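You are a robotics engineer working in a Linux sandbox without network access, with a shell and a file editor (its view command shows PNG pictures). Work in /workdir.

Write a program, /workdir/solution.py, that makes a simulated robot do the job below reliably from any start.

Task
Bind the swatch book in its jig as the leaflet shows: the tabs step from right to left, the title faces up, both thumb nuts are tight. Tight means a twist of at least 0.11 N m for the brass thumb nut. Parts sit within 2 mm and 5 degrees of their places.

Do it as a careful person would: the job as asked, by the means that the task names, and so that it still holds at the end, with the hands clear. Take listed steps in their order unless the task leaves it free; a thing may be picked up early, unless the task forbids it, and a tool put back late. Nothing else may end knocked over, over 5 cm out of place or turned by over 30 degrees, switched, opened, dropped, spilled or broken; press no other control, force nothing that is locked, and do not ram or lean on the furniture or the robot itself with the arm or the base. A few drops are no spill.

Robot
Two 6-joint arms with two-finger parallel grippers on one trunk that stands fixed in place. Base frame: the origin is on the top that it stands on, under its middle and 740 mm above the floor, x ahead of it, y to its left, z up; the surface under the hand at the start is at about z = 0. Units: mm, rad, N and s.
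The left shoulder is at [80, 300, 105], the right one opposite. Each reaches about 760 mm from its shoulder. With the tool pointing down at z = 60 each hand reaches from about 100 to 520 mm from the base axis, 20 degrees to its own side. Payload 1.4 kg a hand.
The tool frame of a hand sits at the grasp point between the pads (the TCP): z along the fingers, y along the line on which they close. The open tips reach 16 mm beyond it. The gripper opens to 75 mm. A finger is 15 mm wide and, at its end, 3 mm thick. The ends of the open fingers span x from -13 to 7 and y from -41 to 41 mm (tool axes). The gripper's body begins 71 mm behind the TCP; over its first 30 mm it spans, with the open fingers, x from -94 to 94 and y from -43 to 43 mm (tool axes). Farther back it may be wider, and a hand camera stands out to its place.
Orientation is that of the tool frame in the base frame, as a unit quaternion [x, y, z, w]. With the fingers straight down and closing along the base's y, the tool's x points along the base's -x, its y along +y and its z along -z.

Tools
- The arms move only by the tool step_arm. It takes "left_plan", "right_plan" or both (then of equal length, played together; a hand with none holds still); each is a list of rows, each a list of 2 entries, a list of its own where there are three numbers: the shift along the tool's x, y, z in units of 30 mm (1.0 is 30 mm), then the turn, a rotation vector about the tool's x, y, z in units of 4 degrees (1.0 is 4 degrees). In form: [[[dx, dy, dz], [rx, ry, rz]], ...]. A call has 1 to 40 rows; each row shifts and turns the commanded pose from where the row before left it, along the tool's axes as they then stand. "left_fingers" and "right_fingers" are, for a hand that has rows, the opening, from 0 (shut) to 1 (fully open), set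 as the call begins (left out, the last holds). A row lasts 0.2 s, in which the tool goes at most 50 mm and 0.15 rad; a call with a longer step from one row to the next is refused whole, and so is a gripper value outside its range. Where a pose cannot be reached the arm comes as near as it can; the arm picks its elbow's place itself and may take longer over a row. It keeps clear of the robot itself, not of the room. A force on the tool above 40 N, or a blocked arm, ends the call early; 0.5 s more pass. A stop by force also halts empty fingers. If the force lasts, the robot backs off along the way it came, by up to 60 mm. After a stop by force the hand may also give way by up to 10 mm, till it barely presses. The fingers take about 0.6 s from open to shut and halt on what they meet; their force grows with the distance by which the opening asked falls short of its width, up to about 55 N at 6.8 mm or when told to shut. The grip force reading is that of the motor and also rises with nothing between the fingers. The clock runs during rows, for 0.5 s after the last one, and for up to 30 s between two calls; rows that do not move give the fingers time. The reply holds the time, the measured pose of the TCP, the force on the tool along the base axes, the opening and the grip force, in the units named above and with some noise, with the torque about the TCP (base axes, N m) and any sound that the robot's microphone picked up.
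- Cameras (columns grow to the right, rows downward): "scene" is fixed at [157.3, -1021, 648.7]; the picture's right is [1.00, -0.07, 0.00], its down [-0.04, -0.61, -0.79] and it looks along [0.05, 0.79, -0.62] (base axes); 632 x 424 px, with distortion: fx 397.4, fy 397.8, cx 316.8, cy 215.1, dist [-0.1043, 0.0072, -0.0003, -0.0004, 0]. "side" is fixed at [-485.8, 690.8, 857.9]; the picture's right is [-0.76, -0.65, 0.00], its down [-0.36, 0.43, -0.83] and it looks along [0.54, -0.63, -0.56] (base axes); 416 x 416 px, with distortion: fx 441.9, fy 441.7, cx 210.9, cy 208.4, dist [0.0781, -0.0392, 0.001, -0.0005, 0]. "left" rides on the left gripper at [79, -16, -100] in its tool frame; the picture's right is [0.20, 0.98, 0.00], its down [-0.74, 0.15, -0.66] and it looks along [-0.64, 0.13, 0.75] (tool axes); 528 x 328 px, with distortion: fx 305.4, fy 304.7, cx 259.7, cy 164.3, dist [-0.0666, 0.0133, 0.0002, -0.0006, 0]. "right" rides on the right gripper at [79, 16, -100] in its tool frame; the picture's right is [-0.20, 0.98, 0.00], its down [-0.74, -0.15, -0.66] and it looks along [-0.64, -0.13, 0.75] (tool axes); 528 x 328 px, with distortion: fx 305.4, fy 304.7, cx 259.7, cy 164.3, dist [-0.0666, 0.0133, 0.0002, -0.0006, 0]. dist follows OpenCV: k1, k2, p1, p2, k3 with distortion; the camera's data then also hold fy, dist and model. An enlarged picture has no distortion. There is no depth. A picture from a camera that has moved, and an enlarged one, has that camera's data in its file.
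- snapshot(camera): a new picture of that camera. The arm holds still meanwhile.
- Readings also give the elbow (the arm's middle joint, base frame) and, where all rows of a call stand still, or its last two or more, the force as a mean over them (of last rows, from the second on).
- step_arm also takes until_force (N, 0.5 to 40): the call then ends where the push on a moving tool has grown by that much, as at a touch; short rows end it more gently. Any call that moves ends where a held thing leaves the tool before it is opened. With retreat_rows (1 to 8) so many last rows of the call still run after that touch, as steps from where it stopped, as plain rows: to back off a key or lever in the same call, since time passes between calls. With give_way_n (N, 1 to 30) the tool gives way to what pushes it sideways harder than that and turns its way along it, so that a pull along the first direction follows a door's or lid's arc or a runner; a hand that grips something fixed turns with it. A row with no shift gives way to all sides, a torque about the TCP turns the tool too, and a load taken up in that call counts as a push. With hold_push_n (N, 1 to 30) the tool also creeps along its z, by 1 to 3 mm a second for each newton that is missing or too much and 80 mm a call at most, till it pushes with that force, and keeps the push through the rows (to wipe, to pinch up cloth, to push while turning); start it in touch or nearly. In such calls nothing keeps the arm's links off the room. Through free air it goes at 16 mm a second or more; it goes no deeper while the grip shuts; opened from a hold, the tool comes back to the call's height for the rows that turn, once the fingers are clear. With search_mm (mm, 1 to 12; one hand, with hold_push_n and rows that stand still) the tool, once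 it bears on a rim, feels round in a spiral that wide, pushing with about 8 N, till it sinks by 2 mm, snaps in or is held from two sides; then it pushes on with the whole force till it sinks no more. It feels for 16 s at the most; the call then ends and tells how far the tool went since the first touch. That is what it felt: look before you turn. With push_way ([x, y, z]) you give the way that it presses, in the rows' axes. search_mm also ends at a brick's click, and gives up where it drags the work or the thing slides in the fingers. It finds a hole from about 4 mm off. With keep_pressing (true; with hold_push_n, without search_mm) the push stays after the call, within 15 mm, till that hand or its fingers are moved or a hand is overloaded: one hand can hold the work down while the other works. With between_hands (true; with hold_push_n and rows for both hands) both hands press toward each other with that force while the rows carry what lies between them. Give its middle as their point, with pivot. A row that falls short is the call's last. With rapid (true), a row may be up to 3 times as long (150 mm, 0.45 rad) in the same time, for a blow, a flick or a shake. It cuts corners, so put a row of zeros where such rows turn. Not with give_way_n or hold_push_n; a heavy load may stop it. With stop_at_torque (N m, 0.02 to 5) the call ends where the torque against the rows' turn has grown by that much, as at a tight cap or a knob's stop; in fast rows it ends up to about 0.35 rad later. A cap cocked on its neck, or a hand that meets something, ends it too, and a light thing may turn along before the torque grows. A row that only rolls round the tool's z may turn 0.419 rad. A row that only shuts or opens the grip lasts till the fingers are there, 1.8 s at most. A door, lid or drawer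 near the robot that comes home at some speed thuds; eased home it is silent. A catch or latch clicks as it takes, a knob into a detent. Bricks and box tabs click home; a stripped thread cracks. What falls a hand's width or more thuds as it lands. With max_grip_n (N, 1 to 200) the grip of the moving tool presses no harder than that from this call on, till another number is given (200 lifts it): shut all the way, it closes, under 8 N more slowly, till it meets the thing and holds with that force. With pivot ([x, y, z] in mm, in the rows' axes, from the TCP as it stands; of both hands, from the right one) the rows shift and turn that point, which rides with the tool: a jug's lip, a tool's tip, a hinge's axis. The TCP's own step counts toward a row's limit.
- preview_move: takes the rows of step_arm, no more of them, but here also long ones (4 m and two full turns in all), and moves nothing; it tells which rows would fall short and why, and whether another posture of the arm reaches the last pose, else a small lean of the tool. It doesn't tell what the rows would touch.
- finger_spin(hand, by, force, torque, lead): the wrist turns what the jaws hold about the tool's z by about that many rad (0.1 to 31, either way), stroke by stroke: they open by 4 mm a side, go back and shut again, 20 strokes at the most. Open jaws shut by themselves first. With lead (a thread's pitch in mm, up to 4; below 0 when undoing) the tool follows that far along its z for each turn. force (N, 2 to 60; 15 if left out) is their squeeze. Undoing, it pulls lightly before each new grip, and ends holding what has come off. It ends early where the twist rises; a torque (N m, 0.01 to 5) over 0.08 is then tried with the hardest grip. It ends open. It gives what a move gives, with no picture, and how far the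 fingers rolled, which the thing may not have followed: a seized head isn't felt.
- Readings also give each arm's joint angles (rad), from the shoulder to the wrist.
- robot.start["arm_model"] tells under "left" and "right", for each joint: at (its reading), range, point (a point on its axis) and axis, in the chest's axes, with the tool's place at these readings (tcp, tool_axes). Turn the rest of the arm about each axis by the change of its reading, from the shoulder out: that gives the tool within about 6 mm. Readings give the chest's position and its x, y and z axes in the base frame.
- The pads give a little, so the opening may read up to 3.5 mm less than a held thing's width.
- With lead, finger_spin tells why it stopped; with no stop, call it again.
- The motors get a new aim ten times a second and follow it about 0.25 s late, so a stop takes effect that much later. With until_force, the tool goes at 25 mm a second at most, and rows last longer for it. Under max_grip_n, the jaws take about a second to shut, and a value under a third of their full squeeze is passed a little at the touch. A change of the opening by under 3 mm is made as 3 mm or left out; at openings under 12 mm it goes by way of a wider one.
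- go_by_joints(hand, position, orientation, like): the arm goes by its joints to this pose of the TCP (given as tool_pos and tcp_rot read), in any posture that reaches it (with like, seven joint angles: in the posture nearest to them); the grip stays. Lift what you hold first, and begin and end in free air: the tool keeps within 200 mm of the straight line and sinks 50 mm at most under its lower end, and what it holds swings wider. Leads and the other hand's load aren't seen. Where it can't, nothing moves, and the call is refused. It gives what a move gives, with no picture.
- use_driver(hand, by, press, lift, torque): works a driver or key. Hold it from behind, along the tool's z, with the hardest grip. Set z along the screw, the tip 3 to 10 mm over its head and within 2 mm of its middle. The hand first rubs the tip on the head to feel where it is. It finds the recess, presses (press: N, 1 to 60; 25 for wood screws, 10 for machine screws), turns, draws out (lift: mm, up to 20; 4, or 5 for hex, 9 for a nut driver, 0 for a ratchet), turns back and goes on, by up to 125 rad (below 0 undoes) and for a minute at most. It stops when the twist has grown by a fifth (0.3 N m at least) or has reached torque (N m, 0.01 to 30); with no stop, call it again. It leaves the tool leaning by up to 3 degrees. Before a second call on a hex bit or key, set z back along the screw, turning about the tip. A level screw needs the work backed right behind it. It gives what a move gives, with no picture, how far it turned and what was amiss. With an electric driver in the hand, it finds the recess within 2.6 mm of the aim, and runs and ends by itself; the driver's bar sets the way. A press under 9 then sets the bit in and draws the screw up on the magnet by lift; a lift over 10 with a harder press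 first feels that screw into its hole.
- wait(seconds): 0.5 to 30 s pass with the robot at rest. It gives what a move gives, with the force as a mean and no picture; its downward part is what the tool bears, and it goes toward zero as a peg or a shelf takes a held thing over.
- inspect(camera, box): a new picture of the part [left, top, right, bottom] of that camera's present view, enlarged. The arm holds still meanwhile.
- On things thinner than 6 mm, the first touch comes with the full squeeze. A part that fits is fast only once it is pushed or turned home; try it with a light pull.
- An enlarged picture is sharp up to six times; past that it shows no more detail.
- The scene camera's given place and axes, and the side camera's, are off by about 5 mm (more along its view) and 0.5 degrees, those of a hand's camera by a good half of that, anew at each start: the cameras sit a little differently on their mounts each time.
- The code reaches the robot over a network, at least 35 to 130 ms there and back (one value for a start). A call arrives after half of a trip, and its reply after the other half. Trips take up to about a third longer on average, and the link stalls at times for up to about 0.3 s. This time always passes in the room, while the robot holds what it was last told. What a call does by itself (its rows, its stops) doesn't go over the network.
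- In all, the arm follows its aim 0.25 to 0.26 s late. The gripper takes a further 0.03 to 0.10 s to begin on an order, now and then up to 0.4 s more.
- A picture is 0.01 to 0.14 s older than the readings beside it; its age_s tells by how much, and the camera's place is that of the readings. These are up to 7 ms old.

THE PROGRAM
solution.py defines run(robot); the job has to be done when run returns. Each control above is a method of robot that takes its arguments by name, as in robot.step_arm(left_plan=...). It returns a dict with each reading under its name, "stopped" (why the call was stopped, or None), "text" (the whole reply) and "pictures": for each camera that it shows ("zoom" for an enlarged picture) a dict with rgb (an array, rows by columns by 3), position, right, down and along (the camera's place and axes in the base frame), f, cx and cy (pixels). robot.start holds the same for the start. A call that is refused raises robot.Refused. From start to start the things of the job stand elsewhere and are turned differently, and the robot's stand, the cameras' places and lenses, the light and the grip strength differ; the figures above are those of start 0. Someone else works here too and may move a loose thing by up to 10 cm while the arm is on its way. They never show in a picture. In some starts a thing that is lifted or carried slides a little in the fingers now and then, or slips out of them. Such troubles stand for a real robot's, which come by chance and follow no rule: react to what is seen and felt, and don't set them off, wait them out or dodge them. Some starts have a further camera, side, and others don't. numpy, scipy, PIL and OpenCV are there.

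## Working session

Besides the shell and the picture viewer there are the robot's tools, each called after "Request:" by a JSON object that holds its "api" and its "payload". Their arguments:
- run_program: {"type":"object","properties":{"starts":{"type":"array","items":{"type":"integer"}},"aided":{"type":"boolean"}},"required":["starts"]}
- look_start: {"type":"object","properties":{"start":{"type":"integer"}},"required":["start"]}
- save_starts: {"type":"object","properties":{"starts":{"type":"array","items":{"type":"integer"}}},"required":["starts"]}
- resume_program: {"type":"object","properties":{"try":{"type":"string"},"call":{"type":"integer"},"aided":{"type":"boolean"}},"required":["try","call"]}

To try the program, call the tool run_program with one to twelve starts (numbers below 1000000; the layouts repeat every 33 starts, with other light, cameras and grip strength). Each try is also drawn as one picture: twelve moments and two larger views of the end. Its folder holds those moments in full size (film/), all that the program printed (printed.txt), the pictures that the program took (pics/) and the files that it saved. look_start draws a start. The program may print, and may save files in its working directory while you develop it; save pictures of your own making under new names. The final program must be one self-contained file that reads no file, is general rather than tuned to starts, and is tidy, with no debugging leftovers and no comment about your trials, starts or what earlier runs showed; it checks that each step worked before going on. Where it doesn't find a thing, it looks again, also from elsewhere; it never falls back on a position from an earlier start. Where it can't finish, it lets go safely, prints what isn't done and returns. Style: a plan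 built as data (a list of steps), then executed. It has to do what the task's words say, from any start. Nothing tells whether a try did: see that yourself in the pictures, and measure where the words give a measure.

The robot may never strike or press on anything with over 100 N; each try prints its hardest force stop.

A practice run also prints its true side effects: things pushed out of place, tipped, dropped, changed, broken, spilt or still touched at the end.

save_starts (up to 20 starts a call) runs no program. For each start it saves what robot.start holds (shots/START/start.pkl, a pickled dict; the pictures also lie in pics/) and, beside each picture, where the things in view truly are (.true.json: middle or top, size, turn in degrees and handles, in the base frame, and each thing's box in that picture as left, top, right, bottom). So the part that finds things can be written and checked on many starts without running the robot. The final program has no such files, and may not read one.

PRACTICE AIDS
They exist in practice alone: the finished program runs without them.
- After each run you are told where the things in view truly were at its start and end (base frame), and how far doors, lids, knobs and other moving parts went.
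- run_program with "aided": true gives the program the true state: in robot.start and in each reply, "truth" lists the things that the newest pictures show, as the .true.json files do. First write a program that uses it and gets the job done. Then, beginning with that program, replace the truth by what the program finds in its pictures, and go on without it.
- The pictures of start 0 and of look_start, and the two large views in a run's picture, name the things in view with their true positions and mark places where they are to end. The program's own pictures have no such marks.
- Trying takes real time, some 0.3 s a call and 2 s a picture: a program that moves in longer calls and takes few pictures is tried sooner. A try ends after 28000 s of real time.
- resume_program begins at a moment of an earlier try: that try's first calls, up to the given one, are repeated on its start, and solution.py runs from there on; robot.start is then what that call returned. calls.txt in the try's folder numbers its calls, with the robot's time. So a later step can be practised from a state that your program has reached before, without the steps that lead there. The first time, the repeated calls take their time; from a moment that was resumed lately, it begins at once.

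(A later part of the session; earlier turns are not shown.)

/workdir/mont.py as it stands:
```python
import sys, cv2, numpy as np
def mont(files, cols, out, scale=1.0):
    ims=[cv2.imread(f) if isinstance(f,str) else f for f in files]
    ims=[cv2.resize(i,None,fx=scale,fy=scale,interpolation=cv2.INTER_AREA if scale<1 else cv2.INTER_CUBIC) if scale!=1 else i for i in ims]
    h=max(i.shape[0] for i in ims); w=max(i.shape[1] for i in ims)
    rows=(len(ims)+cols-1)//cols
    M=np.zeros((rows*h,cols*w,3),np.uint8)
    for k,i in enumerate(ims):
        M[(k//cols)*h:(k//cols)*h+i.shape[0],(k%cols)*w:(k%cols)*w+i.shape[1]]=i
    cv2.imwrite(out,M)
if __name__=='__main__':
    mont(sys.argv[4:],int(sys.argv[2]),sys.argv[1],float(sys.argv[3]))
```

Request:
{"api": "run_program", "payload": {"starts": [251,317,350,383]}}

```text
start 251: the program ran to its end; ended at 2267 s after 1148 calls; force stops 0; side effects: none; picture: runs/053_start251/film.png
truly, at the start (base frame, mm): black swatch board middle [527.0, -463.0, 14.0], turned -129.0 degrees; purple swatch board middle [165.0, 20.0, 14.0], turned -139.0 degrees; blue swatch board middle [591.0, -278.0, 14.0], turned 50.0 degrees; teal swatch board middle [308.0, 129.0, 14.0], turned 42.0 degrees; green swatch board middle [463.0, -406.0, 14.0], turned -131.0 degrees; yellow swatch board middle [108.0, 84.0, 14.0], turned -137.0 degrees; orange swatch board middle [655.0, -335.0, 14.0], turned 47.0 degrees; red swatch board middle [229.0, -54.0, 14.0], turned 39.0 degrees; white swatch board middle [601.0, -527.0, 14.0], turned 48.0 degrees; brown front cover middle [248.0, 198.0, 14.0], turned 39.0 degrees; silver washer middle [323.0, 36.0, 14.0], turned -49.0 degrees; silver washer middle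 [683.0, -426.0, 14.0], turned -41.0 degrees; brass thumb nut middle [443.0, -98.0, 6.0], turned -34.0 degrees; brass thumb nut middle [495.0, -199.0, 6.0], turned -99.0 degrees; binding post carton middle [339.0, 453.0, 30.0], turned -48.0 degrees; slatted rest middle [236.0, 74.0, 6.0], turned -49.0 degrees
truly, at the end (base frame, mm): black swatch board middle [342.0, -181.0, 12.0], turned -46.0 degrees; purple swatch board middle [342.0, -181.0, 15.0], turned -46.0 degrees; blue swatch board middle [342.0, -181.0, 18.0], turned -46.0 degrees; teal swatch board middle [342.0, -181.0, 21.0], turned -45.0 degrees; green swatch board middle [341.0, -181.0, 24.0], turned -46.0 degrees; yellow swatch board middle [342.0, -181.0, 27.0], turned -45.0 degrees; orange swatch board middle [343.0, -182.0, 30.0], turned -45.0 degrees; red swatch board middle [343.0, -182.0, 33.0], turned -45.0 degrees; white swatch board middle [342.0, -181.0, 36.0], turned -45.0 degrees; brown front cover middle [346.0, -177.0, 39.0], turned -45.0 degrees; silver washer middle [381.0, -199.0, 43.0], turned -144.0 degrees; silver washer middle [325.0, -142.0, 43.0], turned 15.0 degrees; brass thumb nut middle [382.0, -198.0, 51.0], turned -57.0 degrees; brass thumb nut middle [326.0, -141.0, 51.0], turned -94.0 degrees; binding post carton middle [339.0, 453.0, 30.0], turned -48.0 degrees; spare type carton middle [88.0, 697.0, 25.0], turned -49.0 degrees
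front cover, attempt 1: the front cover does not go on the posts
first washer, attempt 1: the first washer is not clear to see
The book is bound.

start 317: the program ran to its end; ended at 1894 s after 966 calls; force stops 0; side effects: none; picture: runs/053_start317/film.png
truly, at the start (base frame, mm): black swatch board middle [527.0, -463.0, 14.0], turned -129.0 degrees; purple swatch board middle [165.0, 20.0, 14.0], turned -139.0 degrees; blue swatch board middle [591.0, -278.0, 14.0], turned 50.0 degrees; teal swatch board middle [308.0, 129.0, 14.0], turned 42.0 degrees; green swatch board middle [463.0, -406.0, 14.0], turned -131.0 degrees; yellow swatch board middle [108.0, 84.0, 14.0], turned -137.0 degrees; orange swatch board middle [655.0, -335.0, 14.0], turned 47.0 degrees; red swatch board middle [229.0, -54.0, 14.0], turned 39.0 degrees; white swatch board middle [601.0, -527.0, 14.0], turned 48.0 degrees; brown front cover middle [248.0, 198.0, 14.0], turned 39.0 degrees; silver washer middle [323.0, 36.0, 14.0], turned -49.0 degrees; silver washer middle [683.0, -426.0, 14.0], turned -41.0 degrees; brass thumb nut middle [443.0, -98.0, 6.0], turned -34.0 degrees; brass thumb nut middle [495.0, -199.0, 6.0], turned -99.0 degrees; binding post carton middle [339.0, 453.0, 30.0], turned -48.0 degrees; slatted rest middle [236.0, 74.0, 6.0], turned -49.0 degrees
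truly, at the end (base frame, mm): black swatch board middle [342.0, -181.0, 12.0], turned -46.0 degrees; purple swatch board middle [342.0, -181.0, 15.0], turned -46.0 degrees; blue swatch board middle [342.0, -181.0, 18.0], turned -45.0 degrees; teal swatch board middle [342.0, -181.0, 21.0], turned -45.0 degrees; green swatch board middle [342.0, -182.0, 24.0], turned -45.0 degrees; yellow swatch board middle [342.0, -181.0, 27.0], turned -45.0 degrees; orange swatch board middle [342.0, -181.0, 30.0], turned -45.0 degrees; red swatch board middle [342.0, -182.0, 33.0], turned -45.0 degrees; white swatch board middle [342.0, -181.0, 36.0], turned -45.0 degrees; brown front cover middle [346.0, -177.0, 39.0], turned -45.0 degrees; silver washer middle [325.0, -142.0, 43.0], turned -132.0 degrees; silver washer middle [381.0, -199.0, 43.0], turned 10.0 degrees; brass thumb nut middle [382.0, -198.0, 51.0], turned -55.0 degrees; brass thumb nut middle [326.0, -141.0, 51.0], turned -91.0 degrees; binding post carton middle [339.0, 453.0, 30.0], turned -48.0 degrees; spare type carton middle [88.0, 697.0, 25.0], turned -49.0 degrees
The book is bound.

start 350: the program ran to its end; ended at 2102 s after 1030 calls; force stops 0; side effects: none; picture: runs/053_start350/film.png
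truly, at the start (base frame, mm): black swatch board middle [527.0, -463.0, 14.0], turned -129.0 degrees; purple swatch board middle [165.0, 20.0, 14.0], turned -139.0 degrees; blue swatch board middle [591.0, -278.0, 14.0], turned 50.0 degrees; teal swatch board middle [308.0, 129.0, 14.0], turned 42.0 degrees; green swatch board middle [463.0, -406.0, 14.0], turned -131.0 degrees; yellow swatch board middle [108.0, 84.0, 14.0], turned -137.0 degrees; orange swatch board middle [655.0, -335.0, 14.0], turned 47.0 degrees; red swatch board middle [229.0, -54.0, 14.0], turned 39.0 degrees; white swatch board middle [601.0, -527.0, 14.0], turned 48.0 degrees; brown front cover middle [248.0, 198.0, 14.0], turned 39.0 degrees; silver washer middle [323.0, 36.0, 14.0], turned -49.0 degrees; silver washer middle [683.0, -426.0, 14.0], turned -41.0 degrees; brass thumb nut middle [443.0, -98.0, 6.0], turned -34.0 degrees; brass thumb nut middle [495.0, -199.0, 6.0], turned -99.0 degrees; binding post carton middle [339.0, 453.0, 30.0], turned -48.0 degrees; slatted rest middle [236.0, 74.0, 6.0], turned -49.0 degrees
truly, at the end (base frame, mm): black swatch board middle [342.0, -181.0, 12.0], turned -45.0 degrees; purple swatch board middle [342.0, -182.0, 15.0], turned -45.0 degrees; blue swatch board middle [342.0, -181.0, 18.0], turned -45.0 degrees; teal swatch board middle [342.0, -181.0, 21.0], turned -45.0 degrees; green swatch board middle [342.0, -181.0, 24.0], turned -45.0 degrees; yellow swatch board middle [342.0, -181.0, 27.0], turned -45.0 degrees; orange swatch board middle [342.0, -180.0, 30.0], turned -45.0 degrees; red swatch board middle [342.0, -180.0, 33.0], turned -45.0 degrees; white swatch board middle [342.0, -180.0, 36.0], turned -45.0 degrees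; brown front cover middle [347.0, -176.0, 39.0], turned -45.0 degrees; silver washer middle [326.0, -142.0, 43.0], turned -131.0 degrees; silver washer middle [381.0, -198.0, 43.0], turned 12.0 degrees; brass thumb nut middle [382.0, -198.0, 51.0], turned -57.0 degrees; brass thumb nut middle [326.0, -141.0, 51.0], turned -95.0 degrees; binding post carton middle [339.0, 453.0, 30.0], turned -48.0 degrees; spare type carton middle [88.0, 697.0, 25.0], turned -49.0 degrees
second nut, attempt 1: the fingers do not come in line with the second nut
The book is bound.

start 383: the program ran to its end; ended at 1750 s after 893 calls; force stops 0; side effects: none; picture: runs/053_start383/film.png
truly, at the start (base frame, mm): black swatch board middle [527.0, -463.0, 14.0], turned -129.0 degrees; purple swatch board middle [165.0, 20.0, 14.0], turned -139.0 degrees; blue swatch board middle [591.0, -278.0, 14.0], turned 50.0 degrees; teal swatch board middle [308.0, 129.0, 14.0], turned 42.0 degrees; green swatch board middle [463.0, -406.0, 14.0], turned -131.0 degrees; yellow swatch board middle [108.0, 84.0, 14.0], turned -137.0 degrees; orange swatch board middle [655.0, -335.0, 14.0], turned 47.0 degrees; red swatch board middle [229.0, -54.0, 14.0], turned 39.0 degrees; white swatch board middle [601.0, -527.0, 14.0], turned 48.0 degrees; brown front cover middle [248.0, 198.0, 14.0], turned 39.0 degrees; silver washer middle [323.0, 36.0, 14.0], turned -49.0 degrees; silver washer middle [683.0, -426.0, 14.0], turned -41.0 degrees; brass thumb nut middle [443.0, -98.0, 6.0], turned -34.0 degrees; brass thumb nut middle [495.0, -199.0, 6.0], turned -99.0 degrees; binding post carton middle [339.0, 453.0, 30.0], turned -48.0 degrees; slatted rest middle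 [236.0, 74.0, 6.0], turned -49.0 degrees
truly, at the end (base frame, mm): black swatch board middle [343.0, -181.0, 12.0], turned -46.0 degrees; purple swatch board middle [342.0, -181.0, 15.0], turned -46.0 degrees; blue swatch board middle [343.0, -181.0, 18.0], turned -46.0 degrees; teal swatch board middle [343.0, -182.0, 21.0], turned -46.0 degrees; green swatch board middle [343.0, -182.0, 24.0], turned -45.0 degrees; yellow swatch board middle [342.0, -181.0, 27.0], turned -45.0 degrees; orange swatch board middle [343.0, -181.0, 30.0], turned -46.0 degrees; red swatch board middle [343.0, -181.0, 33.0], turned -46.0 degrees; white swatch board middle [343.0, -181.0, 36.0], turned -46.0 degrees; brown front cover middle [347.0, -177.0, 39.0], turned -46.0 degrees; silver washer middle [382.0, -198.0, 43.0], turned -149.0 degrees; brass thumb nut middle [382.0, -199.0, 51.0], turned -49.0 degrees; brass thumb nut middle [326.0, -142.0, 51.0], turned -93.0 degrees; binding post carton middle [339.0, 453.0, 30.0], turned -48.0 degrees; spare type carton middle [88.0, 697.0, 25.0], turned -49.0 degrees; back cover middle [342.0, -181.0, 29.0], turned -45.0 degrees
black board, attempt 1: the black board is not where it was
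first washer, attempt 1: the first washer is not clear to see
The book is bound.
```

```bash
cd /workdir; for s in 251 317 350 383; do echo == $s; grep -A14 -E "route (first|second) washer.*tilt4[37]" runs/053_start$s/log.txt | grep -E "route|down|gap|hold|TROUBLE" | cut -c1-170; grep "nut height" runs/053_start$s/log.txt; done; ls runs/053_start383/film; ls runs/053_start383/*.jpg | tail -3; cat fin.py
```

```text
== 251
172 route first washer [ 714.08 -417.63   11.98    0.01    0.01    2.91] right x-4 yaw0 tilt47 roll0 [ 376. -364.    0.] t 1161.8
174 TROUBLE first washer 0 the first washer is not clear to see
174 route first washer [ 703.58 -418.11   12.01   -0.     -0.01   13.19] right x-4 yaw0 tilt47 roll0 [ 376. -364.    0.] t 1177.4
177   down [ 4.83 -0.81  2.57] [-1.9, -0.3, 1.4] [ 707.19 -417.4    11.98]
177   gap 20.6
177   hold [ 0.3   0.09 -0.31 -0.12  0.26  0.  ] 1.00 40 20.6
256   nut height 43.94
304   nut height 44.57
== 317
138 route second washer [ 702.8  -424.23   11.99   -0.     -0.      0.42] right x-4 yaw0 tilt47 roll0 [ 376. -364.    0.] t 1007.9
142   down [0.64 0.67 1.12] [-2.9, 0.0, 1.4] [ 702.97 -424.33   12.  ]
142   gap 20.6
142   hold [-0.02 -0.04 -0.54 -0.15 -0.02 -0.  ] 1.00 41 20.6
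194   nut height 44.61
240   nut height 44.77
== 350
129 route second washer [ 705.62 -422.09   11.98    0.     -0.01    0.25] right x-4 yaw0 tilt47 roll0 [ 376. -364.    0.] t 1119.6
132   down [2.89 0.7  2.99] [-3.4, -0.1, 1.0] [ 704.12 -422.98   12.  ]
132   gap 20.8
132   hold [-0.11 -0.14 -0.14  0.39  0.36 -0.  ] 1.00 41 20.8
183   nut height 44.61
244   nut height 45.0
== 383
116 route first washer [ 704.17 -426.08   11.99    0.01    0.      2.85] right x-4 yaw0 tilt47 roll0 [ 360. -380.    0.] t 818.0
118 TROUBLE first washer 0 the first washer is not clear to see
118 route first washer [ 698.1  -427.9    12.01   -0.01   -0.01  -10.74] right x-4 yaw0 tilt47 roll0 [ 360. -380.    0.] t 833.3
121   down [ 0.96  1.79 -0.66] [0.6, -0.8, 2.5] [ 700.77 -418.56   11.95]
121   gap 20.7
121   hold [ 0.2   0.01 -0.23 -0.17  0.3   0.  ] 1.00 41 20.7
179   nut height 44.24
216   nut height 44.62
00_0s.png
01_52s.png
02_107s.png
03_180s.png
04_285s.png
05_447s.png
06_616s.png
07_808s.png
08_974s.png
09_1204s.png
10_1490s.png
11_1750s.png
runs/053_start383/d213_nut.jpg
runs/053_start383/d214_topofthestack.jpg
runs/053_start383/d215_secondnut.jpg
import ast,re,builtins,collections
s=''.join(open('/workdir/src/p%d.py'%k).read() for k in range(1,9))
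s=''.join(l for l in s.splitlines(True) if '# DEBUG' not in l)
s=re.sub(r'\n+(# -{20,})',r'\n\n\n\1',s).rstrip()+'\n'
s=s.replace("import Rotation\n\n\n#","import Rotation\n\n#")
open('/workdir/solution.py','w').write(s)
t=ast.parse(s)
loads=collections.Counter(); stores=set()
for n in ast.walk(t):
    if isinstance(n,ast.Name): (loads.update([n.id]) if isinstance(n.ctx,ast.Load) else stores.add(n.id))
    elif isinstance(n,ast.Attribute): (loads.update(['.'+n.attr]) if isinstance(n.ctx,ast.Load) else stores.add('.'+n.attr))
    elif isinstance(n,ast.arg): stores.add(n.arg)
    elif isinstance(n,ast.alias): stores.add(n.asname or n.name)
    elif isinstance(n,ast.ExceptHandler) and n.name: stores.add(n.name)
defs={n.name for n in ast.walk(t) if isinstance(n,(ast.FunctionDef,ast.ClassDef))}
print('undefined',[n for n in loads if n[0]!='.' and n not in stores|defs and not hasattr(builtins,n)])
print('unused',[n for n in stores if not loads[n]],[n for n in defs if not loads[n] and not loads['.'+n]])
for f in ast.walk(t):
    if isinstance(f,ast.FunctionDef):
        L={n.id for n in ast.walk(f) if isinstance(n,ast.Name) and isinstance(n.ctx,ast.Load)}
        S={n.id for n in ast.walk(f) if isinstance(n,ast.Name) and isinstance(n.ctx,ast.Store)}|{a.arg for a in f.args.args}
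        if S-L-{'_','self'}: print(f.name,S-L-{'_','self'})
print(len(s.splitlines()),'lines; longest',max(map(len,s.splitlines())),sum(len(l)>130 for l in s.splitlines()), re.findall(r'dbg|pickle|open\(|checkpoint|\bpic\(|\n{4,}',s))
```

View /workdir/runs/053_start383/film.png

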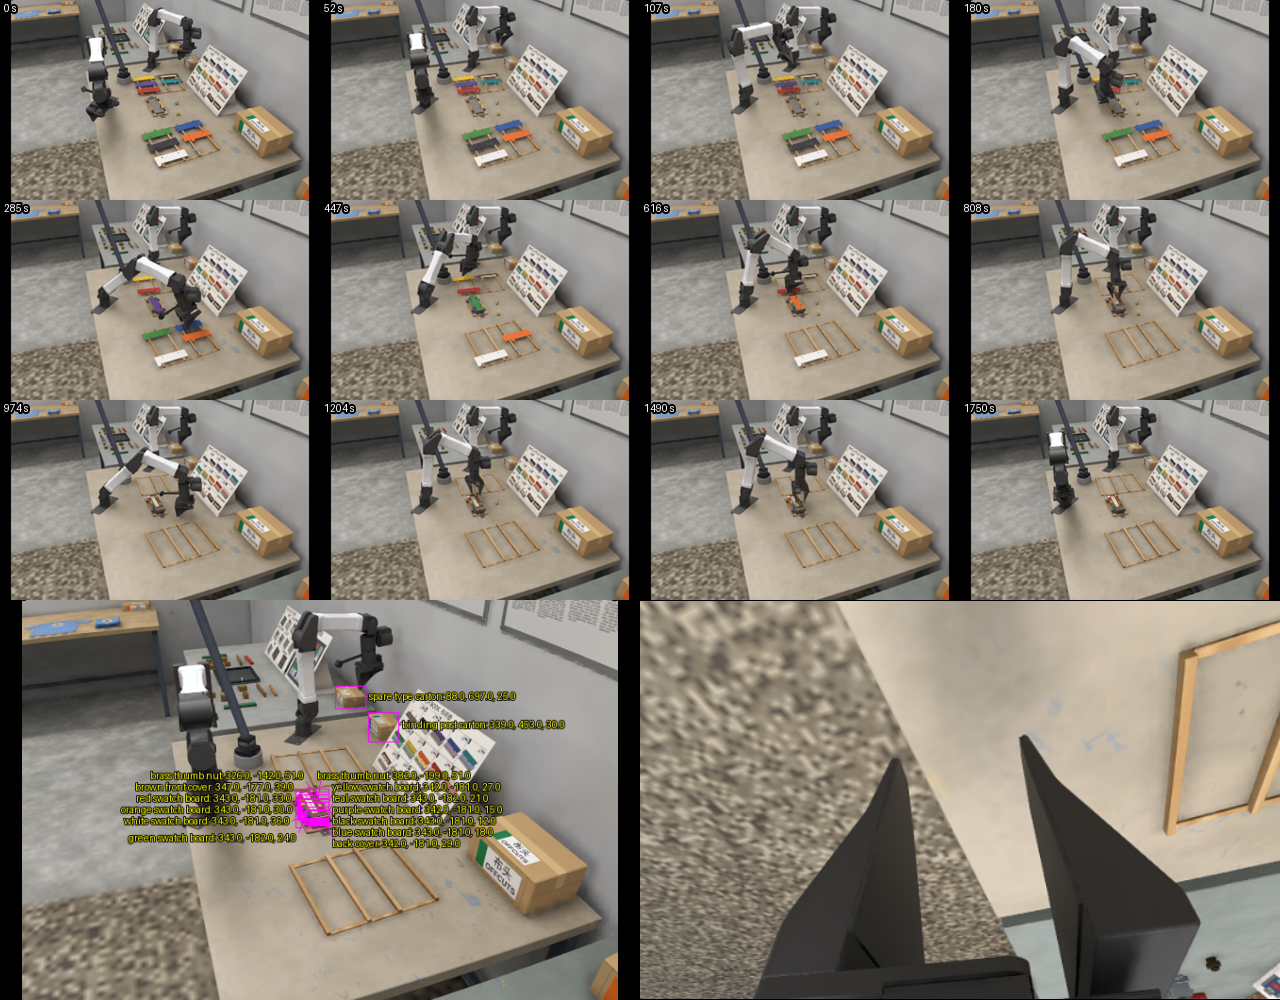

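```bash
cd /workdir; a=$(ls runs/053_start383/pics | grep png | sort -n | tail -2 | sed 's#^#runs/053_start383/pics/#'); echo $a; python3 mont.py v/m.png 2 1.2 $a
```

```text
runs/053_start383/pics/952_right.png runs/053_start383/pics/954_zoom.png
```

View /workdir/v/m.png

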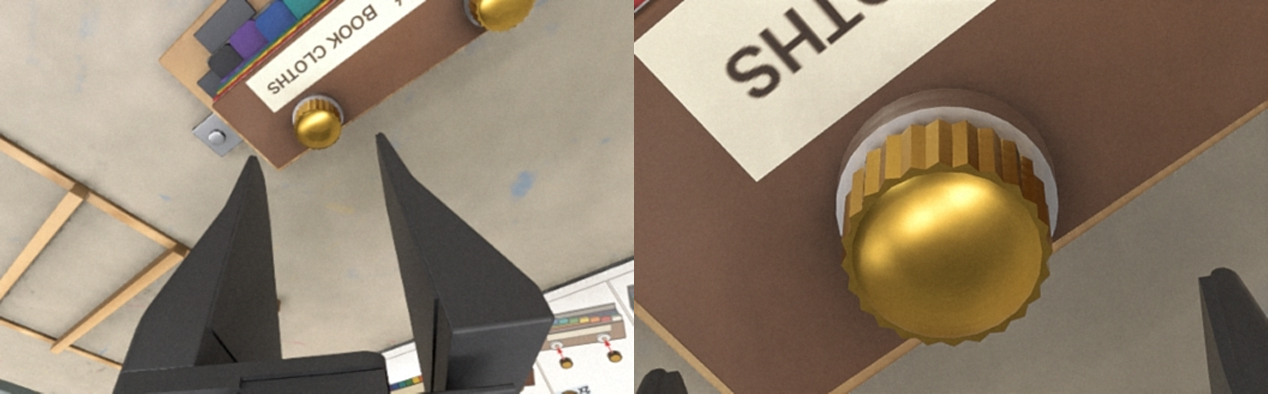

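```bash
cd /workdir; python3 fin.py; python3 -c "import solution"; diff final_b.py solution.py | grep -c '^[<>]'; awk 'length>130{print FILENAME": "FNR": "length}' solution.py; head -30 solution.py; grep -n -i -E "#|start [0-9]|run [0-9]|layout|trial" solution.py | head -30
```

```text
undefined []
unused ['_', 'JOINTS'] ['run']
washer_outline {'eye'}
1759 lines; longest 132 3 []
71
solution.py: 526: 131
solution.py: 1072: 132
solution.py: 1581: 132
"""Bind the swatch book: nine boards, the front cover, two washers and two thumb nuts go on the jig's posts.

Lengths are in mm and angles in rad. A pose is a 4 x 4 matrix. The frame of a part lies in the middle of its
underside; a board's x runs along it and its y points to the edge with the holes, as do the jig's.
"""
from collections import namedtuple

import cv2
import numpy as np
from scipy.optimize import nnls
from scipy.spatial.transform import Rotation

# ---------------------------------------------------------------- geometry

DEG = np.pi / 180


def turn(vector):
    return cv2.Rodrigues(np.array(vector, float))[0]


def turn_vector(matrix):
    return Rotation.from_matrix(matrix).as_rotvec()


def pose(axes, position):
    result = np.eye(4)
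    result[:3, :3], result[:3, 3] = axes, position
    return result

13:# ---------------------------------------------------------------- geometry
140:# ---------------------------------------------------------------- shapes
282:# ---------------------------------------------------------------- pictures and edge fitting
407:# ---------------------------------------------------------------- the arm
630:# ---------------------------------------------------------------- the things and the map
744:# ---------------------------------------------------------------- finding things
835:# ---------------------------------------------------------------- the survey
1046:# ---------------------------------------------------------------- choosing arm, grip and way
1223:# ---------------------------------------------------------------- handling the parts
1693:# ---------------------------------------------------------------- the plan
```

```bash
cd /workdir; cp solution.py final_c.py; cp -r src src_bak12; md5sum solution.py; ls runs | grep -E "start(156|157|158|160|161|162|164|167|170|196|225|416)$"
```

```text
41f2fe90e899c801a348c63b95af6fde  solution.py
```

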